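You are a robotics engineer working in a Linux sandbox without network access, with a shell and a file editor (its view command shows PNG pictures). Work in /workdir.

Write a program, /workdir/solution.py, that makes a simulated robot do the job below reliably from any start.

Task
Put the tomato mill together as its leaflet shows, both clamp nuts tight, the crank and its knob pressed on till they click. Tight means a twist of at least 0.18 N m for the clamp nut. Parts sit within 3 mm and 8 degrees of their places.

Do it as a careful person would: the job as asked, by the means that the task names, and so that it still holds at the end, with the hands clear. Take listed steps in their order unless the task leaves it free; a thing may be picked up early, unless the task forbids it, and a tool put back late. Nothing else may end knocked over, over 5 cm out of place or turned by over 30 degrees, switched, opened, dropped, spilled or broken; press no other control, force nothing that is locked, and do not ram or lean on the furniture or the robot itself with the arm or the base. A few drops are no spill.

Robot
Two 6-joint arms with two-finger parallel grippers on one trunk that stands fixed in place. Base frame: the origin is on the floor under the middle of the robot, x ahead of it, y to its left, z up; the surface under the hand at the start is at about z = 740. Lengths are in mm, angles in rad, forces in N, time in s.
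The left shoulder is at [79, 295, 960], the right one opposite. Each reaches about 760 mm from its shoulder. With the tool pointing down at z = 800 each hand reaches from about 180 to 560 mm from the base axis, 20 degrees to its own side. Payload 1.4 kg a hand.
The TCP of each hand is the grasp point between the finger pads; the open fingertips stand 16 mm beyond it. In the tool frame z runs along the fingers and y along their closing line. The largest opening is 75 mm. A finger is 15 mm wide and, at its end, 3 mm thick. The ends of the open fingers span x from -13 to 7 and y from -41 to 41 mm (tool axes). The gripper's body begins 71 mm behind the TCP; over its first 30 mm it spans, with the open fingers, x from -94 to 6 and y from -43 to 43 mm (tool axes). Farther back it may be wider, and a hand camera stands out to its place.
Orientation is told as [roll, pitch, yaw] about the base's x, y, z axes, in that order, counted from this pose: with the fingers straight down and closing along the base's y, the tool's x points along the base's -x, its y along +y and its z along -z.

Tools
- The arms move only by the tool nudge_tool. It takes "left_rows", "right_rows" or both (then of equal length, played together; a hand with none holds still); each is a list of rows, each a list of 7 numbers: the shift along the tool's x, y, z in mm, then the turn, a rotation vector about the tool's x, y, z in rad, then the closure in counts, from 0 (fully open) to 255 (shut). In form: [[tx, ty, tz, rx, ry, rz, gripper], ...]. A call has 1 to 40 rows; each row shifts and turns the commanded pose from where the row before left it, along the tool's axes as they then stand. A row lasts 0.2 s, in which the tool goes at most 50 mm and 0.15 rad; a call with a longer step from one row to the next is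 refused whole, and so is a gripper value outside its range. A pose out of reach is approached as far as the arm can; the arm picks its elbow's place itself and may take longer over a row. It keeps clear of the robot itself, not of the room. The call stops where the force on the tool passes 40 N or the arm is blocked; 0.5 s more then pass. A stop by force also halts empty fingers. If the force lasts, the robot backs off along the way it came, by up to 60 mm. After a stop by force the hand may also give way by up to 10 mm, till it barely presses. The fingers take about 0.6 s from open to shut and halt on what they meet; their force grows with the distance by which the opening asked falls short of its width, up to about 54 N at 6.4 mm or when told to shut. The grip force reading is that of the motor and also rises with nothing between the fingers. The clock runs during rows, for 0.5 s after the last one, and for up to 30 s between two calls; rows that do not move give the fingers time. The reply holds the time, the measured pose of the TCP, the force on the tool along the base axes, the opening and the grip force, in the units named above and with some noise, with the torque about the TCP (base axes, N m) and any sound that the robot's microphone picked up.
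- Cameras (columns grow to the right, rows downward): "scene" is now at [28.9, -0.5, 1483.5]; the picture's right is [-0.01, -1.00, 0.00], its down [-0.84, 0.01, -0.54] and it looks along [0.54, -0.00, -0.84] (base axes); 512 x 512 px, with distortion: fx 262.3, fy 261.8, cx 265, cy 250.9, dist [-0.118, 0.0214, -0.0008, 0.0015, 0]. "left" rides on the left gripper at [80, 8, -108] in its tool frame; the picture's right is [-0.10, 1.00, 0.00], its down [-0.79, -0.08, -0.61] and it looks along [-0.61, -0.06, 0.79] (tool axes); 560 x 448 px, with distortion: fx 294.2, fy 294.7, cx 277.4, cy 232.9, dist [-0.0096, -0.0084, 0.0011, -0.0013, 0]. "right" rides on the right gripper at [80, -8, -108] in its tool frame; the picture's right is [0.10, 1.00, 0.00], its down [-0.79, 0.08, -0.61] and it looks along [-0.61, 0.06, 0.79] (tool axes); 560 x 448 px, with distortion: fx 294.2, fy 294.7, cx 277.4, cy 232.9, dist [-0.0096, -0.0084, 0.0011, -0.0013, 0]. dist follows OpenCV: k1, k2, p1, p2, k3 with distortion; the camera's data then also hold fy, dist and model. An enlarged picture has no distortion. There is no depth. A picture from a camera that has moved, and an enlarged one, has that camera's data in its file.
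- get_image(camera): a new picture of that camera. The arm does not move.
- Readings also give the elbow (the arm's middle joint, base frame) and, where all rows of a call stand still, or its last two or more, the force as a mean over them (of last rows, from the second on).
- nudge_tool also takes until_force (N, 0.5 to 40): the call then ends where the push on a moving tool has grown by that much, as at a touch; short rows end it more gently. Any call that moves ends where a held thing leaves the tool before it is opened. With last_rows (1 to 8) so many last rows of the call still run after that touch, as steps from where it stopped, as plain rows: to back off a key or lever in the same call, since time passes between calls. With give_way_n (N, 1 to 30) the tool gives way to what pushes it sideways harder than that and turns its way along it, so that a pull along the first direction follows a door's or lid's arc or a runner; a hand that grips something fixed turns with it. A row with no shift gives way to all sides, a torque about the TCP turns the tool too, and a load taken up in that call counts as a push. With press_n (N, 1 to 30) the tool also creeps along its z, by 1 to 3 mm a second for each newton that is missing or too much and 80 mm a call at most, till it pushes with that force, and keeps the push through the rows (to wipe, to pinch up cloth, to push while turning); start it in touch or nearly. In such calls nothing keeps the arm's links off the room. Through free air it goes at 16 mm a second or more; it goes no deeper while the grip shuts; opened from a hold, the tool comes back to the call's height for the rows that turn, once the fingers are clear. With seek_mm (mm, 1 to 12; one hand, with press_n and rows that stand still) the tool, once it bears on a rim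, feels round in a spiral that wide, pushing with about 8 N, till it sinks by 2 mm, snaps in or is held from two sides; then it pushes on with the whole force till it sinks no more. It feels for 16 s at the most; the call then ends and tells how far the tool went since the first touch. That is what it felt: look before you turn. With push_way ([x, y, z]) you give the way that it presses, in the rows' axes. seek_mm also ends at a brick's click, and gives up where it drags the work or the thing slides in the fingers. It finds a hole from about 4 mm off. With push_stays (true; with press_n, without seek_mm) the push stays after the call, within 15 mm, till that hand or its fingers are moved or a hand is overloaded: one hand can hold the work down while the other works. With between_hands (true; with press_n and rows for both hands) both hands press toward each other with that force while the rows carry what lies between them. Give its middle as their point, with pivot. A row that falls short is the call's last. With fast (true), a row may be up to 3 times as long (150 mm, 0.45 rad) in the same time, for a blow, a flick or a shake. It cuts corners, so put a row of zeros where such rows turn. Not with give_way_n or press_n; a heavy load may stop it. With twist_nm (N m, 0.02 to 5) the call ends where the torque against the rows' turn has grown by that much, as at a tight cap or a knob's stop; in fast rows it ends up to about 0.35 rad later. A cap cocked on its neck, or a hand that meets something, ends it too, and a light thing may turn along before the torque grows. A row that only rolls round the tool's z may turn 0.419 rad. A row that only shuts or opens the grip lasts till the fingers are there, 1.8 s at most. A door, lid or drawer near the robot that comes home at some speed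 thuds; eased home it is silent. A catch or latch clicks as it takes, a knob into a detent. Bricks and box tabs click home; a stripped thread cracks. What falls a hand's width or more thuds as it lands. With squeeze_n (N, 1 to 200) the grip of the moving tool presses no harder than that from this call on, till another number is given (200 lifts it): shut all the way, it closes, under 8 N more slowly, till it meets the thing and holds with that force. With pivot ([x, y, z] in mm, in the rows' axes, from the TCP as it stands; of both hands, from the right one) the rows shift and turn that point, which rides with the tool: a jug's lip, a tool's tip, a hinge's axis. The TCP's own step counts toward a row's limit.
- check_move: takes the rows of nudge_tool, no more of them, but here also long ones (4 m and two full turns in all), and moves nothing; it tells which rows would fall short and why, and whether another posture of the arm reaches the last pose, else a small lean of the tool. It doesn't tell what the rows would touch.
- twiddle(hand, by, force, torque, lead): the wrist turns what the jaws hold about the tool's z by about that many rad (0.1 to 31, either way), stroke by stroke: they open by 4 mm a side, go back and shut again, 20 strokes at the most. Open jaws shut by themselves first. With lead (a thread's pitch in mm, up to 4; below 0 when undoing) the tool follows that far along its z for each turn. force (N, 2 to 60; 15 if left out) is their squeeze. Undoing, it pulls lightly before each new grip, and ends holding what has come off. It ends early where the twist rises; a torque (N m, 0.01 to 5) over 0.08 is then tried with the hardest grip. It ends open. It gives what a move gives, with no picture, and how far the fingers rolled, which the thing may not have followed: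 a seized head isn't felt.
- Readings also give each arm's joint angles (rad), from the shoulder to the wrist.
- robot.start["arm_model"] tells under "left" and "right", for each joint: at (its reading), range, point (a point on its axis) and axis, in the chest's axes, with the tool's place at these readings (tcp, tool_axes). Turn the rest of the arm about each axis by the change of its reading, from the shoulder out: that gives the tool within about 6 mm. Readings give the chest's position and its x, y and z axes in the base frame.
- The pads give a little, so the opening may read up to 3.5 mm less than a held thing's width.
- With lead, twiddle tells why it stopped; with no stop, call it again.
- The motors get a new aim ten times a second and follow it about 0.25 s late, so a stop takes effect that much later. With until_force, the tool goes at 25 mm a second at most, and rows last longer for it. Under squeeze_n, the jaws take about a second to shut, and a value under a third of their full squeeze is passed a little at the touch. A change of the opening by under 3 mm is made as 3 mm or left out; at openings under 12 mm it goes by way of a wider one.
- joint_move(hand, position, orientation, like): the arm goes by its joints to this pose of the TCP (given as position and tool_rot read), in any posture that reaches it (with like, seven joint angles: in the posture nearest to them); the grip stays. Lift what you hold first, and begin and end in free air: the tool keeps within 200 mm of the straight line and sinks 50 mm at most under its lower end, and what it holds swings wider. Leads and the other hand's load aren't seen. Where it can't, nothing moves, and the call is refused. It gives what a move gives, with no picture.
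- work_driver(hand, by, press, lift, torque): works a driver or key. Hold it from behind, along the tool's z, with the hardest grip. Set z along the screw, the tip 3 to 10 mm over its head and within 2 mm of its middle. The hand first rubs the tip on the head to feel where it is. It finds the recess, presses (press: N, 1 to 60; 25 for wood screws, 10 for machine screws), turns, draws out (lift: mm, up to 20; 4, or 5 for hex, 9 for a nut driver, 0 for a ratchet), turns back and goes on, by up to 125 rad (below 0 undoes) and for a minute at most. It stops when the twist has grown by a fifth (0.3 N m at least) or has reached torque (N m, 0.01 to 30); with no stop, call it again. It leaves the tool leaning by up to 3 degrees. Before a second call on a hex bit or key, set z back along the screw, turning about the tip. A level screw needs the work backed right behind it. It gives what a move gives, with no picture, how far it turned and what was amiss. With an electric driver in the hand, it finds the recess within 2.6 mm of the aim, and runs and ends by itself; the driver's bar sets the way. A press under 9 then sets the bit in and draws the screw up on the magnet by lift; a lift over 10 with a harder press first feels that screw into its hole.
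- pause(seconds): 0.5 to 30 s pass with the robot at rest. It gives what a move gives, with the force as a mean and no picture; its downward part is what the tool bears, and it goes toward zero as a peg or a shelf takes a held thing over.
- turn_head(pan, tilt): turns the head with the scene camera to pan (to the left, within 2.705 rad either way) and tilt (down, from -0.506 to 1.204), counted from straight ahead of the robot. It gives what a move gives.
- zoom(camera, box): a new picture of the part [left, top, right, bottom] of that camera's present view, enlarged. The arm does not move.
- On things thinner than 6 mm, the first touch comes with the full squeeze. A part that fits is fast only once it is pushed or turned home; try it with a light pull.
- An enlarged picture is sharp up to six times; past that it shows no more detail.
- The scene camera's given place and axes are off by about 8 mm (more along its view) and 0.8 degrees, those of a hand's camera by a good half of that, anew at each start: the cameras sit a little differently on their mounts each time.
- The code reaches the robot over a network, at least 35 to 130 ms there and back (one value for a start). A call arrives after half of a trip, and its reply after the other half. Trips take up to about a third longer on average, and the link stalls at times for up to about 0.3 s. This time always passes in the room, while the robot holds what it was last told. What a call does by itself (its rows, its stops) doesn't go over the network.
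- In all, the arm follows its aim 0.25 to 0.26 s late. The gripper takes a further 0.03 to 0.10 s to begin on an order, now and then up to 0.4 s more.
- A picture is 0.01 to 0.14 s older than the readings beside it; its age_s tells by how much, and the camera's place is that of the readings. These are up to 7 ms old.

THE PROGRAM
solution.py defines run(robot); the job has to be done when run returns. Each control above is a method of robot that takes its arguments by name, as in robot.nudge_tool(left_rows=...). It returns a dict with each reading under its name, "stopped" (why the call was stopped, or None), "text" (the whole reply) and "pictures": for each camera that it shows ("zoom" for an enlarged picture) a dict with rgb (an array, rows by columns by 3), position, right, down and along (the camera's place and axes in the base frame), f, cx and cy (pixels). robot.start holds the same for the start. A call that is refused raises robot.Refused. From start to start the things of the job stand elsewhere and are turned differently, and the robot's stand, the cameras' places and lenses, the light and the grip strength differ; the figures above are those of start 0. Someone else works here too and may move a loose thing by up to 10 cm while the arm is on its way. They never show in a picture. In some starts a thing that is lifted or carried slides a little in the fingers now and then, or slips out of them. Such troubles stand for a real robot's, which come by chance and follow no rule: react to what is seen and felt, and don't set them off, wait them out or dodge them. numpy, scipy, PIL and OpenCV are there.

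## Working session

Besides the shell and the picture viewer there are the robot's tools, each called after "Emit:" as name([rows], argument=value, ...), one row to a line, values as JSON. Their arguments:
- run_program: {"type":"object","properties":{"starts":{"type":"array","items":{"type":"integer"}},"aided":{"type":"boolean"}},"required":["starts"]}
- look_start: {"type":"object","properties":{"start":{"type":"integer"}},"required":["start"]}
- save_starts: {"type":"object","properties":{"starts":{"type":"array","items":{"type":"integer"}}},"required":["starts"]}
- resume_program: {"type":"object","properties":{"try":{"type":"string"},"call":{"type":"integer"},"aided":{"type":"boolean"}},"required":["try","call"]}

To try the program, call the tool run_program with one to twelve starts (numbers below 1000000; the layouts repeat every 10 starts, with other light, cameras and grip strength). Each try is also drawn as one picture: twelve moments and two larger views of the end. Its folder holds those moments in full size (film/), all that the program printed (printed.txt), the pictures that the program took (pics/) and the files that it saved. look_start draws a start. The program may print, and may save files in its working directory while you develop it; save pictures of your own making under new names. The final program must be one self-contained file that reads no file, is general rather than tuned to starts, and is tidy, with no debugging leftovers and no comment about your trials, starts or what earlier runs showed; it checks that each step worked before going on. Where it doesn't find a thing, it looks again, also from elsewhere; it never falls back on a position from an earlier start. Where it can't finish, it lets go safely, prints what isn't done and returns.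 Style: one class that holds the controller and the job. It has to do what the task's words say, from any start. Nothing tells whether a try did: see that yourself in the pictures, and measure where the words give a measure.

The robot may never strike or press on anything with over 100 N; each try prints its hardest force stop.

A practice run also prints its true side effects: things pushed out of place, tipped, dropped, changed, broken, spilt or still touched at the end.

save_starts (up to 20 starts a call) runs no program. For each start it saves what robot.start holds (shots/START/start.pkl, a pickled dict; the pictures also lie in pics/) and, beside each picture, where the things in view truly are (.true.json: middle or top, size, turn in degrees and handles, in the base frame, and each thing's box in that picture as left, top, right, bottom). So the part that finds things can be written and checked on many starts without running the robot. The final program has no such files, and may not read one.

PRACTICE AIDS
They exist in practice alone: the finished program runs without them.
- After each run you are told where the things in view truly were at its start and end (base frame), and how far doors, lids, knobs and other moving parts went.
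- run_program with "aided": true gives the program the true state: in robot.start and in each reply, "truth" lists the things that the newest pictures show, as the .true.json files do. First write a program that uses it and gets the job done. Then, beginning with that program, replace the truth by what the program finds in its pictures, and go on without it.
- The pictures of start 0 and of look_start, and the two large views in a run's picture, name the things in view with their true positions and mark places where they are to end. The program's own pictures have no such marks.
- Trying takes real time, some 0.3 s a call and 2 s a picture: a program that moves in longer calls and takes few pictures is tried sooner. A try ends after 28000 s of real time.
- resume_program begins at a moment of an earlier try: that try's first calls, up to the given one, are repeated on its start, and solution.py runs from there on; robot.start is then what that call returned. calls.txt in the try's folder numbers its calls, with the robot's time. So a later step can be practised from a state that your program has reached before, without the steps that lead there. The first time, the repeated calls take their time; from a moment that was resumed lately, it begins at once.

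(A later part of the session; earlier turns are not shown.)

```bash
cd /workdir && cat src/a_geometry.py src/b_edges.py src/c_parts.py
```

```text
"""Assembles the tomato mill with two soft arms, guided by the head camera and the hand cameras.

Lengths are in mm and poses are 4 x 4 matrices.  The "world" is the base frame as the head camera
sees it, with the table top at z = TABLE.  A part's own frame has its origin at the middle of its foot.
"""
from types import SimpleNamespace

import cv2
import numpy as np

TABLE = 740.0
HANDS = ("left", "right")
UP = np.array([0.0, 0.0, 1.0])
FINGERS_DOWN = np.diag([-1.0, 1.0, -1.0])
DEG = np.pi / 180


# ---------------------------------------------------------------- poses

def skew(v):
    return np.array([[0.0, -v[2], v[1]], [v[2], 0.0, -v[0]], [-v[1], v[0], 0.0]])


def rotation(vector):
    return cv2.Rodrigues(np.array(vector, float))[0]


def rotation_vector(matrix):
    half = np.array([matrix[2, 1] - matrix[1, 2], matrix[0, 2] - matrix[2, 0], matrix[1, 0] - matrix[0, 1]]) / 2
    sine = np.linalg.norm(half)
    return half * (np.arctan2(sine, (np.trace(matrix) - 1) / 2) / sine if sine > 1e-12 else 1.0)


def pose_of(position=(0, 0, 0), axes=np.eye(3)):
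    pose = np.eye(4)
    pose[:3, :3], pose[:3, 3] = axes, position
    return pose


def upright(position, yaw=0.0):
    return pose_of(position, rotation(UP * yaw))


def inverse(pose):
    return pose_of(-pose[:3, :3].T @ pose[:3, 3], pose[:3, :3].T)


def apply(pose, points):
    return np.asarray(points, float) @ pose[:3, :3].T + pose[:3, 3]


def shifted(pose, shift):
    return pose_of(pose[:3, 3] + shift, pose[:3, :3])


def displaced(pose, step):
    """The pose shifted by step[:3] and turned about its own origin by step[3:], both in outer axes."""
    return pose_of(pose[:3, 3] + step[:3], rotation(step[3:6]) @ pose[:3, :3])


def step_between(start, end):
    return np.r_[end[:3, 3] - start[:3, 3], rotation_vector(end[:3, :3] @ start[:3, :3].T)]


def yaw_of(pose):
    return np.arctan2(pose[1, 0], pose[0, 0])


def lean_of(pose):
    return np.arccos(np.clip(pose[2, 2], -1, 1))


def wrapped(angle, period=2 * np.pi):
    return (angle + period / 2) % period - period / 2


def tool_axes(yaw, tilt=0.0):
    """Fingers down, the camera looking toward yaw, and the fingertips swung that way by tilt."""
    return rotation(UP * yaw) @ rotation([0, -tilt, 0]) @ FINGERS_DOWN


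def unit(vectors):
    return vectors / np.maximum(np.linalg.norm(vectors, axis=-1, keepdims=True), 1e-12)


# ---------------------------------------------------------------- arm kinematics

JOINTS = [0, 1, 3, 4, 5, 6]
# What is learnt of each arm: joint offsets, a displacement of the tool and one of the shoulder.
ARM_SPREAD = np.r_[[2.5 * DEG] * 6, [5] * 3, [1.0 * DEG] * 3, [10] * 3, [0.7 * DEG] * 3]


def make_chain(model, chest):
    """The six joints of robot.start["arm_model"], in the base frame."""
    return SimpleNamespace(
        axes=unit(np.array(model["axis"], float)[JOINTS]) @ chest[:3, :3].T,
        points=apply(chest, np.array(model["point"])[JOINTS]),
        angles=np.array(model["at"], float)[JOINTS],
        limits=np.array(model["range"], float)[JOINTS],
        tool=chest @ pose_of(model["tcp"], nearest_rotation(np.array(model["tool_axes"]).T)))


def nearest_rotation(matrix):
    left, _, right = np.linalg.svd(matrix)
    return left @ right


def forward(chain, angles):
    """The tool's pose at these joint angles, and its Jacobian."""
    turn, shift = np.eye(3), np.zeros(3)
    axes, points = np.empty((6, 3)), np.empty((6, 3))
    for k in range(6):
        axes[k], points[k] = turn @ chain.axes[k], turn @ chain.points[k] + shift
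        turn = turn @ rotation(chain.axes[k] * (angles[k] - chain.angles[k]))
        shift = points[k] - turn @ chain.points[k]
    pose = pose_of(shift, turn) @ chain.tool
    return pose, np.vstack([np.cross(axes, pose[:3, 3] - points).T, axes.T])


def true_forward(chain, errors, angles):
    """Where the tool truly is at these joint readings, and the Jacobian of that by the arm's errors."""
    pose, jacobian = forward(chain, angles + errors[:6])
    pose = pose @ pose_of(errors[6:9], rotation(errors[9:12]))
    shoulder = pose_of(chain.points[0])
    pose = displaced(shoulder, errors[12:]) @ inverse(shoulder) @ pose
    by_tool, by_shoulder = np.zeros((6, 6)), np.eye(6)
    by_tool[:3, :3] = by_tool[3:, 3:] = pose[:3, :3]
    by_shoulder[:3, 3:] = -skew(pose[:3, 3] - chain.points[0])
    return pose, np.hstack([jacobian, by_tool, by_shoulder])


def rough_joints(chain, tools):
    """Joint angles for a stack of tool poses, in closed form; the elbow is left straight where out of reach."""
    base, shoulder, elbow, wrist, knuckle, roll = chain.points
    crossing = roll + chain.axes[5] * ((knuckle - roll) @ chain.axes[5])
    upper, fore, drop = (np.linalg.norm(v) for v in (elbow - shoulder, wrist - elbow, crossing - wrist))
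    straight = chain.angles[2] - np.arccos(unit(elbow - shoulder) @ unit(wrist - elbow))
    away = (tools @ np.r_[apply(inverse(chain.tool), crossing), 1])[..., :3] - base
    out, along, sense = unit(away * (1, 1, 0)), tools[..., :3, 2], np.sign(chain.axes[0][2])
    pitch = np.arctan2((along * out).sum(-1), -along[..., 2])
    ahead = out * np.cos(pitch)[..., None] + UP * np.sin(pitch)[..., None]
    far = (away * out).sum(-1) - np.linalg.norm((shoulder - base)[:2]) - drop * np.sin(pitch)
    high = away[..., 2] + base[2] - shoulder[2] + drop * np.cos(pitch)
    bend = np.arccos(np.clip((far ** 2 + high ** 2 - upper ** 2 - fore ** 2) / (2 * upper * fore), -1, 1))
    lift = np.arctan2(far, high) - np.arctan2(fore * np.sin(bend), upper + fore * np.cos(bend))
    return np.stack([
        sense * np.arctan2(out[..., 1], out[..., 0]), lift, bend + straight, np.pi - pitch - lift - bend - straight,
        np.pi / 2 - sense * np.arcsin(np.clip((along * np.cross(UP, out)).sum(-1), -1, 1)),
        -sense * np.arctan2(-(ahead * tools[..., :3, 1]).sum(-1), -(ahead * tools[..., :3, 0]).sum(-1))], -1)


def solve_joints(chain, goal, angles=None, errors=None):
    """Joint readings that bring the tool (as read, or with errors: truly) to the goal, or None."""
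    if angles is None:
        angles = np.maximum(rough_joints(chain, goal), [-np.pi, -np.pi, 0.6, -np.pi, -np.pi, -np.pi])
    for _ in range(25):
        pose, jacobian = forward(chain, angles) if errors is None else true_forward(chain, errors, angles)
        miss = step_between(pose, goal)
        if np.abs(miss[:3]).max() < 0.005 and np.abs(miss[3:]).max() < 2e-5:
            return angles
        change = np.linalg.lstsq(jacobian[:, :6], miss, rcond=None)[0]
        angles = angles + change * min(1.0, 0.5 / np.abs(change).max())
        if angles[2] < 0.26:
            break
    return None


# ---------------------------------------------------------------- cameras

def camera_pose(picture):
    axes = np.array([picture["right"], picture["down"], picture["along"]], float).T
    return pose_of(picture["position"], nearest_rotation(axes))


def make_view(picture, pose):
    """A picture with its lens and its camera's pose; `clear` marks the pixels that may be used."""
    rgb = np.asarray(picture["rgb"], np.float32)
    return SimpleNamespace(
        rgb=rgb, pose=pose, clear=np.ones(rgb.shape[:2], np.float32), cache={},
        focal=np.array([picture["f"], picture.get("fy", picture["f"])], float),
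        centre=np.array([picture["cx"], picture["cy"]], float),
        distortion=np.array(picture.get("dist", np.zeros(5)), float))


def project(view, points):
    local = (np.asarray(points, float) - view.pose[:3, 3]) @ view.pose[:3, :3]
    flat = local[..., :2] / np.maximum(local[..., 2:], 1.0)
    if view.distortion.any():
        k1, k2, p1, p2, k3 = view.distortion
        x, y = flat[..., 0], flat[..., 1]
        r2 = np.minimum(x * x + y * y, 3.0)
        gain = 1 + r2 * (k1 + r2 * (k2 + r2 * k3))
        flat = np.stack([x * gain + 2 * p1 * x * y + p2 * (r2 + 2 * x * x),
                         y * gain + 2 * p2 * x * y + p1 * (r2 + 2 * y * y)], -1)
    return flat * view.focal + view.centre


def on_level(view, pixels, height):
    """The points at this height that the pixels look at."""
    pixels = np.asarray(pixels, float)
    flat = cv2.undistortPoints(((pixels - view.centre) / view.focal).reshape(-1, 1, 2), np.eye(3), view.distortion)
    rays = np.c_[flat[:, 0], np.ones(len(flat))] @ view.pose[:3, :3].T
    points = view.pose[:3, 3] + rays * (height - view.pose[2, 3]) / rays[:, 2:]
    return points.reshape(pixels.shape[:-1] + (3,))


def box_around(view, points, size):
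    """The box of a picture of this size (rows, columns) to enlarge for seeing these points."""
    size, pixels = np.array(size[::-1]), project(view, points)
    low, high = np.clip(pixels.min(0), 0, size), np.clip(pixels.max(0), 0, size)
    half = size * max(((high - low) / size).max(), 1 / 5) / 2
    middle = np.clip((low + high) / 2, half, size - half)
    return [int(round(edge)) for edge in np.r_[middle - half, middle + half]]


def sample(image, pixels, border=cv2.BORDER_CONSTANT):
    grid = np.asarray(pixels, np.float32)
    values = cv2.remap(image, grid.reshape(len(grid), -1, 2), None, cv2.INTER_LINEAR, borderMode=border)
    return values.reshape(grid.shape[:-1] + image.shape[2:])


def blurred(image, sigma):
    return cv2.GaussianBlur(image, (0, 0), sigma)


def pixels_per_mm(view, point):
    return view.focal[0] / max((point - view.pose[:3, 3]) @ view.pose[:3, 2], 1.0)


def redness(rgb):
    return (rgb[..., 0] - rgb[..., 1]) / (rgb[..., 0] + rgb[..., 1] + 20)


def mosaic(views):
    """One view made of overlapping enlargements taken from the same place."""
    focal = min(view.focal[0] for view in views)
    low = np.min([-view.centre / view.focal for view in views], 0) * focal
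    high = np.max([(view.clear.shape[::-1] - view.centre) / view.focal for view in views], 0) * focal
    grid = np.stack(np.meshgrid(np.arange(low[0], high[0]), np.arange(low[1], high[1])), -1) / focal
    total, weight = np.zeros(grid.shape[:2] + (3,), np.float32), np.zeros(grid.shape[:2], np.float32)
    for view in views:
        pixels = grid * view.focal + view.centre
        inside = np.pad(np.ones(np.array(view.clear.shape) - 4, np.uint8), 2)
        share = sample(cv2.distanceTransform(inside, cv2.DIST_C, 3), pixels)
        total += sample(view.rgb, pixels) * share[..., None]
        weight += share
    whole = make_view({"rgb": total / np.maximum(weight, 1e-6)[..., None], "f": focal, "cx": -low[0], "cy": -low[1]},
                      views[0].pose)
    whole.clear = (weight > 4).astype(np.float32)
    return whole


# ---------------------------------------------------------------- outlines and their fit to a picture

def path(corners, spacing=2.0, closed=False):
    """Points along a chain of straight edges, each with its direction: rows of six numbers."""
    corners = np.array(list(corners) + list(corners[:1]) * closed, float)
    run = np.r_[0, np.cumsum(np.linalg.norm(np.diff(corners, axis=0), axis=1))]
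    count = max(2, int(round(run[-1] / spacing)))
    at = (np.arange(count) + 0.5) * run[-1] / count
    edge = np.searchsorted(run, at) - 1
    direction = unit(np.diff(corners, axis=0))[edge]
    return np.hstack([corners[edge] + direction * (at - run[edge])[:, None], direction])


def ring(radius, z, x=0.0, count=None):
    """Points on a level circle, whose radius may be a function of the angle."""
    count = count or int(np.clip(radius * 3 + 12, 16, 100))

    def at(angle):
        r = radius(angle) if callable(radius) else radius
        return np.c_[x + r * np.cos(angle), r * np.sin(angle), np.full(count, z)]

    angles = (np.arange(count) + 0.5) * 2 * np.pi / count
    return np.hstack([at(angles), unit(at(angles + 1e-3) - at(angles - 1e-3))])


def hexagon(radius, z, spacing=1.0):
    return path([(radius * np.cos(a), radius * np.sin(a), z) for a in np.arange(6) * 60 * DEG], spacing, True)


def rectangle(x0, x1, half_width, z, spacing=2.0):
    return path([(x0, -half_width, z), (x1, -half_width, z), (x1, half_width, z), (x0, half_width, z)], spacing, True)


def rounded(z, radius, side=1):
    """The profile of an upper edge (or, with side -1, a lower one) that is rounded off."""
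    return [(radius * (np.cos(a) - 1), z + side * radius * (np.sin(a) - 1)) for a in np.linspace(0, np.pi / 2, 13)]


def shape(edges=(), posts=(), rims=(), solids=()):
    """What shows of a thing.

    edges: sharp edges.  posts: upright cylinders (x, radius, z0, z1), seen by their two sides.
    rims: bodies seen by their silhouettes, each as its ground plan (anticlockwise) and its profile of (outward, z).
    solids: what hides edges, as (z0, z1, test of x and y).
    """
    return SimpleNamespace(edges=list(edges), posts=list(posts), rims=list(rims), solids=list(solids))


def joined(*shapes):
    return shape(*(sum((getattr(s, kind) for s in shapes), []) for kind in ("edges", "posts", "rims", "solids")))


def tube(radius, z0, z1, x=0.0, bore=-1.0):
    return z0, z1, lambda u, v: np.abs(np.hypot(u - x, v) - (radius + bore) / 2) < (radius - bore) / 2 - 0.15


def slab(x0, x1, half_width, z0, z1):
    return z0, z1, lambda u, v: (u > x0 + 0.15) & (u < x1 - 0.15) & (np.abs(v) < half_width - 0.15)


def hidden(solids, points, eye):
    """Which points one of the solids hides from an eye above them."""
    result = np.zeros(len(points), bool)
    slope = (eye - points)[:, :2] / np.maximum(eye[2] - points[:, 2:], 1.0)
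    for z0, z1, inside in solids:
        rise = np.linspace(z0, z1, int((z1 - z0) / 2) + 2)[None, :] - points[:, 2:]
        passes = inside(points[:, :1] + slope[:, :1] * rise, points[:, 1:2] + slope[:, 1:] * rise)
        result |= (passes & (rise > 0.3)).any(1)
    return result


def outline(form, pose, eye, covers=()):
    """World points and directions of the edges that the eye sees; covers are (shape, pose) in front."""
    local = apply(inverse(pose), eye)
    rows = list(form.edges)
    for x, radius, z0, z1 in form.posts:
        away = np.hypot(local[0] - x, local[1])
        if away > 0.12 * local[2]:
            for angle in np.arctan2(local[1], local[0] - x) + np.array([-1, 1]) * np.arccos(min(radius / away, 1)):
                foot = np.array([x + radius * np.cos(angle), radius * np.sin(angle), 0])
                rows.append(path([foot + UP * z0, foot + UP * z1], max(1.0, (z1 - z0) / 20)))
    for plan, profile in form.rims:
        profile, outward = np.array(profile, float), np.cross(plan[:, 3:], UP)
        beyond = ((plan[:, :3] - local) * outward).sum(1)[:, None] + profile[:, 0]
        widest = profile[np.arctan2(beyond, local[2] - profile[:, 1]).argmax(1)]
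        rows.append(np.c_[plan[:, :2] + outward[:, :2] * widest[:, :1], widest[:, 1], plan[:, 3:]])
    rows = np.vstack(rows)
    points = apply(pose, rows[:, :3])
    seen = ~hidden(form.solids, rows[:, :3], local)
    for cover, cover_pose in covers:
        seen &= ~hidden(cover.solids, apply(inverse(cover_pose), points), apply(inverse(cover_pose), eye))
    return points[seen], rows[seen, 3:] @ pose[:3, :3].T


def in_picture(view, points, directions):
    """Pixels of edge points, and the edges' normals in the picture."""
    pixels = project(view, points)
    along = unit(project(view, points + 0.1 * directions) - pixels)
    return pixels, along[:, ::-1] * [1, -1]


def edge_image(view):
    """Smoothed brightness and redness, and the slope that noise alone gives them."""
    if "edges" not in view.cache:
        bright = blurred(view.rgb.mean(2), 1.0)
        red = blurred(np.maximum(redness(blurred(view.rgb, 0.7)) - 0.08, 0), 0.8)
        image = np.dstack([22 * np.sqrt(bright + 8), 220 * red])
        slopes = [cv2.Sobel(image, -1, *order, scale=1 / 8) for order in ((1, 0), (0, 1))]
        size = np.sqrt((slopes[0] ** 2 + slopes[1] ** 2).sum(2))[view.clear > 0.5]
        view.cache["edges"] = image, slopes, max(float(np.percentile(size, 40)) if size.size else 1.0, 0.2)
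    return view.cache["edges"]


def direction_field(view, sigma):
    """Per pixel, the doubled angle of the edge there, as a vector that is long where the edge is plain."""
    sigma = round(max(sigma, 0.5) * 2) / 2
    if sigma not in view.cache:
        _, (gx, gy), noise = edge_image(view)
        energy = (gx * gx + gy * gy).sum(2)
        scale = view.clear / (0.4 * energy + blurred(energy, 2.0) + (3 * noise) ** 2)
        field = np.dstack([(gx * gx - gy * gy).sum(2) * scale, (2 * gx * gy).sum(2) * scale])
        view.cache[sigma] = blurred(field, sigma) * float(np.hypot(1, sigma / 1.3))
    return view.cache[sigma]


def match_grid(view, form, pose, reach, step, covers=()):
    """How well the outline meets edges at each level shift within reach: the shifts and their scores."""
    ticks = np.arange(-int(reach / step), int(reach / step) + 1) * step
    shifts = np.stack(np.meshgrid(ticks, ticks, indexing="ij"), -1).reshape(-1, 2)
    points, directions = outline(form, pose, view.pose[:3, 3], covers)
    if len(points) < 5:
        return shifts, np.zeros(len(shifts))
    pixels, normals = in_picture(view, points, directions)
    flow = np.stack([project(view, points + axis) - pixels for axis in np.eye(3)[:2]]).astype(np.float32)
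    spots = (shifts.astype(np.float32) @ flow.reshape(2, -1)).reshape(len(shifts), -1, 2) + pixels.astype(np.float32)
    field = direction_field(view, 0.5 * step * pixels_per_mm(view, points.mean(0)))
    doubled = np.c_[normals[:, 0] ** 2 - normals[:, 1] ** 2, 2 * normals[:, 0] * normals[:, 1]].astype(np.float32)
    return shifts, sample(field, spots).reshape(len(shifts), -1) @ doubled.ravel() / len(points)


def best_match(view, form, pose, reach, turns=(0.0,), covers=()):
    """The level shift and the turn about its own axis at which a thing's outline meets the most edges."""
    step = max(1.5 / pixels_per_mm(view, pose[:3, 3]), reach / 25)
    best, best_score = pose, -1.0
    for turn in turns:
        turned = pose @ upright((0, 0, 0), turn)
        shifts, scores = match_grid(view, form, turned, reach, step, covers)
        if scores.max() > best_score:
            best, best_score = shifted(turned, np.r_[shifts[scores.argmax()], 0]), scores.max()
    return best, best_score


def edges_across(view, pixels, normals, reach):
    """Along each normal: where edges of that direction cross it (in pixels), and how plain they are."""
    _, (gx, gy), noise = edge_image(view)
    ticks = np.arange(-reach - 0.5, reach + 0.6, 0.5)
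    along = normals[:, ::-1] * [-1, 1]
    spots = pixels[:, None] + ticks[None, :, None] * normals[:, None]
    sx, sy = (sum(sample(g, spots + side * along[:, None]) for side in (-2, 0, 2)) / 3 for g in (gx, gy))
    across = np.linalg.norm(sx * normals[:, None, :1] + sy * normals[:, None, 1:], axis=2)
    aside = np.linalg.norm(sx * along[:, None, :1] + sy * along[:, None, 1:], axis=2)[:, 1:-1]
    before, here, after = across[:, :-2], across[:, 1:-1], across[:, 2:]
    peak = (here >= before) & (here > after) & (here > 1.5 * noise) & (here > 2.2 * aside)
    places = ticks[1:-1] + 0.25 * np.clip((after - before) / np.maximum(2 * here - before - after, 1e-6), -1, 1)
    return places, peak * here ** 2 / (here ** 2 + (3 * noise) ** 2), here


def refine(view, form, pose, spread, covers=(), slack=1.0):
    """Draws an outline onto the picture's edges; spread tells how far each of the six freedoms may be off.

    Gives the pose, the share of the outline that lies on edges, the number of its points in sight and the
    covariance of the pose.
    """
    start, spread = pose, np.maximum(np.array(spread, float), 1e-6)
    scale = pixels_per_mm(view, pose[:3, 3])
    fine = max(0.7, 0.16 * scale)
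    for width in np.geomspace(max(slack * scale, 1.5 * fine), fine, 5):
        points, directions = outline(form, pose, view.pose[:3, 3], covers)
        pixels, normals = in_picture(view, points, directions)
        seen = sample(view.clear, pixels) > 0.99 if len(points) else np.zeros(0, bool)
        if seen.sum() < 8:
            return SimpleNamespace(pose=start, share=0.0, count=0, covariance=np.diag(spread ** 2))
        points, pixels, normals = points[seen], pixels[seen], normals[seen]
        by_shift = np.stack([((project(view, points + 0.1 * axis) - pixels) * normals).sum(1) * 10
                             for axis in np.eye(3)], 1)
        jacobian = np.hstack([by_shift, np.cross(points - pose[:3, 3], by_shift)])
        places, plain, steep = edges_across(view, pixels, normals, np.ceil(3.5 * width))
        step, so_far = np.zeros(6), step_between(start, pose)
        for _ in range(4):
            near = plain * np.exp(-0.5 * ((places - (jacobian @ step)[:, None]) / width) ** 2)
            pull = near * np.sqrt(steep)
            aim = (pull * places).sum(1) / (pull.sum(1) + 1e-9)
            weight = near.sum(1) / (near.sum(1) + 0.3) / (1.5 * width) ** 2
            information = jacobian.T @ (jacobian * weight[:, None]) + np.diag(spread ** -2)
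            step = np.linalg.solve(information, jacobian.T @ (weight * aim) - so_far / spread ** 2)
        pose = displaced(pose, step)
    return SimpleNamespace(pose=pose, share=float(near.max(1).mean()), count=len(points),
                           covariance=np.linalg.inv(information))


# ---------------------------------------------------------------- the mill's parts and the fingers

STUD = 97.0     # from the bowl's axis to each stud
PITCH = 1.0     # of the studs' thread
CRANK_ARM = 56.0


def knurled(radius, z):
    return ring(lambda a: radius - 0.85 * np.clip(1 - (wrapped(a, 45 * DEG) / (10.7 * DEG)) ** 2, 0, 1), z, count=64)


def blade(start):
    def at(radius, share):
        angle = (start + 140 * share) * DEG
        return radius * np.cos(angle), radius * np.sin(angle), 2 + 20.3 * share ** 1.9

    return [path([at(12, 0), at(45, 0)]), path([at(12, 1), at(45, 1)]),
            path([at(46, share) for share in np.linspace(0, 1, 30)], 2.5)]


def tab(side):
    plan = path([(side * x, side * y, 0) for x, y in ((88, -13), (110, -13), (110, 13), (88, 13))])
    return shape([ring(2, 130, side * STUD)], [(side * STUD, 2.8, 113, 128)],
                 [(plan, rounded(108, 0.7, -1) + rounded(112, 0.7))],
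                 [tube(2.8, 112, 129, side * STUD), slab(side * STUD - 12.6, side * STUD + 12.6, 12.6, 108.5, 111.5)])


def fingers(width, tool):
    """The fingers and their slide as a cover: something that hides edges."""
    solids = [slab(-10, 94, 50, 62, 66)]
    for z in range(-16, 64, 8):
        back, thick = 8 + 0.85 * (z + 24), np.interp(z + 8, (-16, 12, 40, 64), (3.5, 8.5, 20.5, 33))
        solids.append((z, z + 8, lambda u, v, back=back, thick=thick:
                       (u > -8) & (u < back) & (np.abs(np.abs(v) - (width + thick) / 2 - 0.5) < thick / 2)))
    return shape(solids=solids), tool @ pose_of(axes=FINGERS_DOWN)


def finger_edges(width):
    edges = []
    for side in (-1, 1):
        for corners, spacing in (([(6.5, 2.07, 15), (6.5, 6.9, -12), (6.5, 18.6, -40)], 2.0),
                                 ([(6.5, 0.6, 14.45), (6.5, 1.6, 14.45)], 0.17),
                                 ([(5, 0, 16), (-6.2, 0, 16), (-36, 0, -24)], 2.0)):
            edges.append(path([(x, side * (width / 2 + out), z) for x, out, z in corners], spacing))
    return shape(edges)


def kind(round_part, rest=shape(), stand_in=shape(), **facts):
    """round_part looks the same however the thing is turned; in a search, stand_in takes the place of the rest.

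    period: the turn in degrees after which it looks the same again; keyed: whether that turn matters in the mill.
    bulk: upright cylinders (x, y, radius, top) that enclose it.  plain: the least match that counts as seeing it.
    width, grip: its width in the fingers, and the height of their tips above its foot.
    tilt: how far the tool may lean while fitting it.  seat: the height of its foot in the finished mill.
    entry: how far above its seat it first meets what takes it.  loose: how far above its seat it stops sliding.
    peg: the part that enters its hole.  guide: a part that stays in sight beside it while it is lowered.
    """
    facts = {"period": 0, "keyed": False, "loose": 0, "peg": None, "guide": "bowl", **facts, "bulk": np.array(facts["bulk"], float)}
    return SimpleNamespace(core=joined(round_part, stand_in), form=joined(round_part, rest),
                           height=facts["bulk"][:, 3].max(), **facts)


KINDS = {
    "bowl": kind(
        shape([ring(87.05, 109.8), ring(85.25, 111), ring(43.85, 43), ring(50.8, 43)],
              solids=[tube(r + 2.4, z, z + 1, bore=r) for z in range(48, 109, 2) for r in [51.6 + (z - 47) * 0.54]]),
        joined(tab(-1), tab(1)),
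        period=180, plain=0.28, width=27, grip=104,
        bulk=[(x, y, 10, top) for r, top in ((79, 111), (66, 85)) for x, y in ring(r, 0, count=30)[:, :2]]
        + [(x, 0, radius, top) for x in (-STUD, STUD) for radius, top in ((18, 112), (4, 130))]
        + [(0, y, 13, 112) for y in range(100, 181, 16)]),
    "disc": kind(
        shape([ring(49.9, 3), ring(4.5, 23)], [(0, 6, 4, 20)], solids=[tube(6, 3, 20.5), tube(50, 0, 2.8)]),
        plain=0.48, width=12, grip=9, tilt=20, seat=43, entry=6, bulk=[(0, 0, 50, 3), (0, 0, 6, 23)]),
    "paddle": kind(
        shape([ring(10.95, 25)], [(0, 5, 30, 82), (0, 11, 14, 24), (0, 4.7, 84, 94)],
              solids=[tube(5, 25, 83), tube(4.3, 83, 94.5), tube(11, 0, 24.8)]),
        shape(blade(0) + blade(180) + [hexagon(3.57, 97)]), shape([ring(3.3, 97)]),
        period=180, keyed=True, plain=0.44, width=10, grip=62, tilt=45, seat=46, entry=20, peg="disc",
        bulk=[(0, 0, 46, 22), (0, 0, 6, 97)]),
    "bar": kind(
        shape([ring(8.1, 4.7)]),
        shape([rectangle(-110, 110, 14, 4.7, 4.0), ring(3.6, 4.7, -STUD), ring(3.6, 4.7, STUD)],
              solids=[(0, 4.7, lambda u, v: (np.abs(u) < 110) & (np.abs(v) < 13.9) & (np.hypot(u, v) > 8.2)
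                       & (np.hypot(np.abs(u) - STUD, v) > 3.7))]),
        period=180, keyed=True, plain=0.5, width=28, grip=-5, tilt=45, seat=112.5, entry=30.5,
        bulk=[(x, 0, 17, 5) for x in range(-96, 97, 16)]),
    "bush": kind(
        shape([ring(12, 17), ring(5.47, 17), ring(12, 8), ring(7.75, 0)], [(0, 12, 8, 17)],
              solids=[tube(12, 8, 17, bore=5.5), tube(7.75, 0, 8, bore=5.5)]),
        plain=0.65, width=24, grip=9, tilt=20, seat=109.5, entry=33.5, peg="paddle", guide="bar",
        bulk=[(0, 0, 12, 17)]),
    "nut": kind(
        shape([ring(3.25, 15)], solids=[tube(13.2, 5.1, 14), tube(12.2, 14, 14.8)]),
        shape([knurled(13, 15), knurled(13.97, 14), knurled(13.97, 5)]), shape([ring(13.6, 14), ring(13.6, 5)]),
        period=45, plain=0.6, width=27.5, grip=3.5, tilt=0, seat=117.5, entry=12.5, loose=6, peg="bowl", guide="bar",
        bulk=[(0, 0, 14, 15)]),
    "crank": kind(
        shape([], [(0, 11, 7, 13)], [(ring(10.95, 0), [(0, 0)] + rounded(16, 2))], [tube(10.7, 0.5, 15)]),
        shape([hexagon(5.15, 16), ring(3, 27, CRANK_ARM)], [(CRANK_ARM, 4, 7, 24)],
              [(path([(12, -8, 0), (66, -8, 0), (66, 8, 0), (12, 8, 0)]), rounded(0, 1.5, -1) + rounded(6, 1.5))],
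              [slab(0, 65.6, 7.6, 1, 5), tube(4, 5, 24.5, CRANK_ARM)]), shape([ring(4.7, 16)]),
        period=360, keyed=True, plain=0.47, width=21, grip=6.5, tilt=15, seat=129, entry=14, loose=4,
        peg="paddle", guide="bush", bulk=[(0, 0, 11, 16), (CRANK_ARM, 0, 4, 27)] + [(x, 0, 10, 6) for x in range(16, 61, 11)]),
    "knob": kind(
        shape([ring(10.95, 0)], [(0, 10.95, 1, 20)], [(ring(13.9, 0), [(-3, 22), (0, 28.2)] + rounded(40, 5.9))],
              [tube(10.9, 0, 22), tube(13.4, 28, 35)]),
        plain=0.56, width=28, grip=21, tilt=15, seat=135, entry=21, loose=6, peg="crank", guide="crank",
        bulk=[(0, 0, 14, 40)]),
}
```

```bash
cd /workdir && cat src/d_finding.py src/e_calibration.py src/f_planning.py
```

```text
# ---------------------------------------------------------------- finding the parts

BAR_REST = 12.0     # the bar lies on two wooden blocks


def candidates(view, form, height, area, count):
    """The places within the area (x0, x1, y0, y1) where an outline meets the most edges."""
    x0, x1, y0, y1 = area
    places, scores = [], []
    for x in np.arange(x0 + 45, x1 + 45, 90):
        for y in np.arange(y0 + 45, y1 + 45, 90):
            shifts, score = match_grid(view, form, upright((x, y, height)), 45, 1.5)
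            places.append(shifts + (x, y))
            scores.append(score)
    places, scores = np.vstack(places), np.concatenate(scores)
    for _ in range(count):
        place = places[scores.argmax()]
        scores[np.abs(places - place).max(1) < 8] = -np.inf
        yield upright(np.r_[place, height])


def colour_at(view, pose, points):
    return np.median(sample(view.rgb, project(view, apply(pose, points[:, :3]))), 0)


def colours_fit(view, name, pose):
    """Tells the small round parts from each other and from the food on the white board."""
    if name not in ("nut", "knob", "bush"):
        return True
    top, middle = (colour_at(view, pose, ring(radius, KINDS[name].height)) for radius in (8.5, 1))
    if (redness(top) > 0.11) == (name == "bush") or (middle[0] < 0.65 * top[0]) == (name == "knob"):
        return False
    if "table" not in view.cache:
        view.cache["table"] = np.median(view.rgb[view.clear > 0.5][::7])
    return name != "knob" or colour_at(view, pose, ring(26, 0)).mean() < 1.5 * view.cache["table"]


def turns_of(name):
    part = KINDS[name]
    return np.arange(0, max(part.period, 1), {"bar": 1, "bowl": 1.5, "crank": 2}.get(name, 5)) * DEG


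def turns_within(part, degrees):
    """The turns to try for a part whose own turn is roughly known; a nut's never is."""
    degrees = degrees if part.period > 90 else part.period / 2
    return np.arange(-degrees, degrees + 1, 1.5) * DEG


def find(view, name, area, height=TABLE):
    """Likely poses of a part that stands at this height within the area, as (score, pose), the best first."""
    part, found = KINDS[name], []
    for pose in candidates(view, part.core, height, area, 4 if name in ("bowl", "disc") else 25):
        if colours_fit(view, name, pose):
            pose, _ = best_match(view, part.form, pose, 2.5, turns_of(name))
            pose = refine(view, part.form, pose, [2, 2, 0, 0, 0, 3 * DEG * bool(part.period)], slack=1.5).pose
            found.append((best_match(view, part.form, pose, 0)[1], pose))
    return sorted(found, key=lambda entry: -entry[0])


def with_handle_left(view, pose):
    """The bowl's pose, turned so that its y axis points along the red handle."""
    handle = path([(0, 115, 108), (0, 180, 108)])
    return max((pose, pose @ upright((0, 0, 0), np.pi)), key=lambda p: redness(colour_at(view, p, handle)))


# ---------------------------------------------------------------- calibration on the table's grain

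MAP_CORNER = np.array([190.0, -470.0])
MAP_POINTS = np.dstack([np.mgrid[:570, :900].transpose(1, 2, 0) + MAP_CORNER, np.full((570, 900), TABLE)])
HEAD_SPREAD = np.r_[[10] * 3, [0.8 * DEG] * 3]
PLAY_SPREAD = np.r_[[0.5] * 3, [0.12 * DEG] * 3]     # what one picture's pose may differ from the arm's model


def table_grain(view, covers=()):
    """The fine pattern of the bare table as seen from above, a pixel to the mm, and where it is known."""
    smooth = blurred(view.rgb, 1.5)
    grey = np.log(smooth.mean(2) + 5)
    tint = (smooth[..., 0] - smooth[..., 2]) / (smooth.sum(2) + 10)
    slope = np.hypot(cv2.Sobel(grey, -1, 1, 0), cv2.Sobel(grey, -1, 0, 1)) / 8
    pixels = project(view, MAP_POINTS)
    coarse = MAP_POINTS[3::6, 3::6]
    free = (view.pose[2, 3] - TABLE > 0.5 * np.linalg.norm(coarse - view.pose[:3, 3], axis=2)).ravel()
    for cover, pose in covers:
        free &= ~hidden(cover.solids, apply(inverse(pose), coarse.reshape(-1, 3)), apply(inverse(pose), view.pose[:3, 3]))
    even = cv2.erode(((slope < 0.02) * view.clear).astype(np.float32), np.ones((7, 7)), borderValue=0)
    known = (sample(even, pixels) > 0.99) & np.kron(free.reshape(coarse.shape[:2]), np.ones((6, 6), bool))
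    middle = known & (np.abs(MAP_POINTS[..., 1]) < 260) & (MAP_POINTS[..., 0] > 230)
    grey, tint = sample(grey, pixels), sample(blurred(tint, 1.5), pixels)
    if middle.any():
        known &= (np.abs(tint - np.median(tint[middle])) < 0.04) & (np.abs(grey - np.median(grey[middle]) + 0.15) < 0.55)
    known = cv2.erode(known.astype(np.float32), np.ones((3, 3)))

    def mean_around(image, sigma):
        return blurred(image * known, sigma) / (blurred(known, sigma) + 1e-3)

    grain = sample(blurred(np.log(view.rgb.mean(2) + 5), 0.7), pixels)
    grain -= grain.max()
    grain = mean_around(grain, 1.3) - mean_around(grain, 5)
    return np.clip(grain - mean_around(grain, 5), -0.03, 0.03) * known, known


def grain_matches(seen, chart, reach):
    """Patches of one view of the grain that are found again in the chart: their places in both."""
    half = 20
    size = 2 * half + 1
    usable = np.minimum(cv2.blur(seen[1], (size, size)), cv2.blur(chart[1], (size, size))) > 0.7
    margin, pairs = half + reach, []
    for i in range(margin, usable.shape[0] - margin, 16):
        for j in range(margin, usable.shape[1] - margin, 16):
            if usable[i, j]:
                score = cv2.matchTemplate(chart[0][i - margin:i + margin + 1, j - margin:j + margin + 1],
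                                          seen[0][i - half:i + half + 1, j - half:j + half + 1], cv2.TM_CCOEFF_NORMED)
                a, b = np.unravel_index(score.argmax(), score.shape)
                if score[a, b] > 0.4 and min(a, b) > 0 and max(a, b) < 2 * reach:
                    fine = [(s[2] - s[0]) / (4 * s[1] - 2 * s[0] - 2 * s[2] + 1e-9)
                            for s in (score[a - 1:a + 2, b], score[a, b - 1:b + 2])]
                    pairs.append([MAP_POINTS[i, j], MAP_POINTS[i + a - reach, j + b - reach] + np.r_[fine, 0]])
    pairs = np.array(pairs).reshape(-1, 2, 3)
    if len(pairs) >= 12:
        warp, agree = cv2.findHomography(pairs[:, 0, :2], pairs[:, 1, :2], cv2.RANSAC, 1.5, maxIters=5000)
        if warp is not None and agree.sum() >= 12:
            pairs = pairs[agree.ravel() > 0][::int(agree.sum() / 50) + 1]
            pairs[:, 1, :2] = cv2.perspectiveTransform(pairs[None, :, 0, :2], warp)[0]
            return pairs
    return pairs[:0]


def on_table(view, pixels, pivot):
    """Where pixels meet the table, and how that changes as the camera is displaced about the pivot."""
    points = on_level(view, pixels, TABLE)
    rays = points - view.pose[:3, 3]
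    along_table = np.concatenate([np.tile(np.eye(2), (len(rays), 1, 1)), -rays[:, :2, None] / rays[:, 2:, None]], 2)
    turned = np.cross((points - pivot)[:, None], along_table)
    return points[:, :2].ravel(), np.concatenate([along_table, turned], 2).reshape(-1, 6)


def lens_at(view, pose):
    return SimpleNamespace(focal=view.focal, centre=view.centre, distortion=view.distortion, pose=pose)


def adjust(head, arms, sightings):
    """Corrects the head camera and the arms so that all cameras see the table's grain in the same places.

    A sighting holds the pixels of the same spots in a hand's picture and in the head's.
    """
    size = len(ARM_SPREAD)
    spread = np.r_[HEAD_SPREAD, np.tile(ARM_SPREAD, len(arms))]
    state = np.concatenate([head.errors] + [arm.errors for arm in arms])
    for width in (30, 10, 3, 1, 0.6, 0.6):
        information, pull, plays = np.diag(spread ** -2), -state / spread ** 2, []
        above = lens_at(head.first_view, displaced(head.lens.pose, state[:6]))
        for sighting in sightings:
            arm = arms[sighting.hand]
            columns = np.r_[:6, 6 + size * sighting.hand:6 + size * (sighting.hand + 1)]
            tool, by_errors = true_forward(arm.chain, state[columns[6:]], sighting.angles)
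            tool = displaced(tool, sighting.play)
            near, by_tool = on_table(lens_at(sighting.lens, tool @ arm.mount), sighting.pixels, tool[:3, 3])
            far, by_head = on_table(above, sighting.head_pixels, above.pose[:3, 3])
            miss = far - near
            weight = 1 / (1 + (miss / width) ** 2) / 0.7 ** 2
            jacobian = np.hstack([by_tool, -by_head, by_tool @ by_errors])
            block, push = jacobian.T @ (jacobian * weight[:, None]), jacobian.T @ (weight * miss)
            own = np.linalg.inv(block[:6, :6] + np.diag(PLAY_SPREAD ** -2))
            alone, coupling = own @ (push[:6] - sighting.play / PLAY_SPREAD ** 2), own @ block[:6, 6:]
            information[np.ix_(columns, columns)] += block[6:, 6:] - block[6:, :6] @ coupling
            pull[columns] += push[6:] - block[6:, :6] @ alone
            plays.append((sighting, alone, coupling, columns))
            sighting.miss = float(np.median(np.abs(miss)))
        change = np.linalg.solve(information, pull)
        state = state + change
        for sighting, alone, coupling, columns in plays:
            sighting.play = sighting.play + alone - coupling @ change[columns]
    head.errors = state[:6]
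    for k, arm in enumerate(arms):
        arm.errors = state[6 + size * k:6 + size * (k + 1)]


def true_mount(views, given_mount, width):
    """Where a hand's camera truly sits on the tool, from where its views show the open fingers."""
    form, steps = finger_edges(width), []
    for view in views:
        view = SimpleNamespace(**{**vars(view), "pose": given_mount, "cache": {}})
        pose, _ = max((best_match(view, form, pose_of((0, 0, z)), 14) for z in range(-12, 13, 3)), key=lambda m: m[1])
        for _ in range(2):
            pose = refine(view, form, pose_of(pose[:3, 3]), [4] * 3 + [0.5 * DEG] * 3, slack=1.5).pose
        steps.append(step_between(np.eye(4), pose))
    return inverse(displaced(np.eye(4), np.median(steps, 0))) @ given_mount


# ---------------------------------------------------------------- reach and room

LEAST_ELBOW = 0.78      # a straighter arm doesn't follow its readings
GAPE = 22.0             # how much wider than a part the fingers come down over it


def hand_spheres(width):
    """Spheres (x, y, z, radius) in the tool's frame that enclose fingers, gripper and camera."""
    spheres = [(87, 0, -117, 28), (55, 0, -118, 14), (25, 0, -118, 14), (-44, 0, -125, 38), (-44, 0, -160, 38)]
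    spheres += [(x, y, -82, 19) for x in (-10, -33, -56, -79) for y in (-30, 0, 30)]
    for z, back, radius in ((13, -6, 3), (5, -12, 4), (-5, -20, 5), (-20, -30, 7), (-38, -42, 10), (-56, -56, 14)):
        spheres += [(x, side * (width / 2 + radius * 0.8), z, radius)
                    for x in np.linspace(7 - radius, back, 4) for side in (-1, 1)]
    return np.array(spheres, float)


def part_spheres(part, hold):
    """Spheres round the underside of a part that has this pose in the tool's frame."""
    points = np.vstack([ring(radius - 3, 3, count=12)[:, :3] + (x, y, 0) for x, y, radius, _ in part.bulk])
    return np.c_[apply(hold, points), np.full(len(points), 3.0)]


def bulk_at(part, pose):
    """The part's enclosing cylinders in the world."""
    return np.c_[apply(pose, part.bulk[:, :3] * (1, 1, 0))[:, :2], part.bulk[:, 2], part.bulk[:, 3] + pose[2, 3]]


def clearance(tools, spheres, obstacles):
    """For each of a stack of tool poses, the least gap between the spheres and the obstacles."""
    gaps = []
    for tool in tools:
        centres = apply(tool, spheres[:, :3])
        aside = np.linalg.norm(centres[:, None, :2] - obstacles[:, :2], axis=2) - obstacles[:, 2]
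        above = centres[:, 2:] - obstacles[:, 3]
        gap = np.where((aside > 0) & (above > 0), np.hypot(aside, above), np.maximum(aside, above)).min(1)
        gap = np.minimum(gap, np.maximum(centres[:, 0] - 160, centres[:, 2] - 900))     # the robot's own plate
        gap[0] = min(gap[0], centres[0, 2] - TABLE - 15)                                # the camera over the table
        gaps.append((gap - spheres[:, 3]).min())
    return np.array(gaps)


def level_gap(bulk, obstacles):
    """The least gap between two sets of cylinders as seen from above."""
    return (np.linalg.norm(bulk[:, None, :2] - obstacles[:, :2], axis=2) - bulk[:, 2:3] - obstacles[:, 2]).min()


def joint_room(arm, tools):
    """For a stack of true tool poses, how far (rad) the nearest joint is from its limit."""
    shoulder = pose_of(arm.chain.points[0])
    plain = shoulder @ inverse(displaced(shoulder, arm.errors[12:])) @ tools @ pose_of(-arm.errors[6:9])
    angles = rough_joints(arm.chain, plain)
    low, high = arm.chain.limits.T + np.abs(arm.errors[:6]) * [[1], [-1]] + [[0.06], [-0.06]]
    low[2] = LEAST_ELBOW
    return np.minimum(angles - low, high - angles).min(-1)


def grasp_at(part, place, yaw, tilt):
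    """The tool's pose for gripping a part whose foot is at this place."""
    axes, ahead = tool_axes(yaw, tilt), 5 * np.clip(tilt / (25 * DEG), -1, 1)
    tip = place + UP * (part.grip + (6.5 - abs(ahead)) * abs(np.sin(tilt)))
    return pose_of(tip - axes @ (ahead, 0, 16), axes)


def tab_grasp(side, tilt):
    """The tool's pose in the bowl's frame for gripping one of its two tabs from outside."""
    return grasp_at(KINDS["bowl"], np.array([side * 106.0, 0, 0]), (side + 1) * np.pi / 2, tilt)


def raised(tools, height):
    return tools + np.outer([0, 0, height, 0], [0, 0, 0, 1])


def grasp_costs(arm, tools, rise, spheres, obstacles):
    """How awkward each of these grasps is, coming down on it from `rise` above; infinite if it can't be."""
    room = np.minimum(joint_room(arm, tools), joint_room(arm, raised(tools, rise)))
    costs, able = np.full(len(tools), np.inf), np.flatnonzero(room > 0)
    gaps = clearance(tools[able], spheres, obstacles)
    roll = rough_joints(arm.chain, tools[able])[:, 5]
    costs[able] = np.where(gaps > 5, 4 * roll ** 2 + 30 * np.maximum(0.2 - room[able], 0) + np.maximum(20 - gaps, 0), np.inf)
    return costs


def drawn_in(arm, tool):
    """The pose itself, or the nearest one toward the shoulder that the arm can take."""
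    inward = unit((arm.chain.points[0] - tool[:3, 3]) * (1, 1, 0))
    for k in range(25):
        pose = displaced(tool, np.r_[3 * k * inward, k * DEG * np.cross(UP, inward)])
        if joint_room(arm, pose) > 0:
            break
    return pose


def joint_route(chain, stations, pace=34.0):
    """Postures, one a row, that lead through these ones with the joints turning evenly."""
    route = []
    for start, end in zip(stations, stations[1:]):
        poses = [forward(chain, posture)[0] for posture in np.linspace(start, end, 7)]
        steps = np.array([step_between(a, b) for a, b in zip(poses, poses[1:])])
        longest = max(np.linalg.norm(steps[:, :3], axis=1).max(), 280 * np.linalg.norm(steps[:, 3:], axis=1).max())
        route += list(np.linspace(start, end, int(6 * longest / pace) + 2)[1:])
    return route
```

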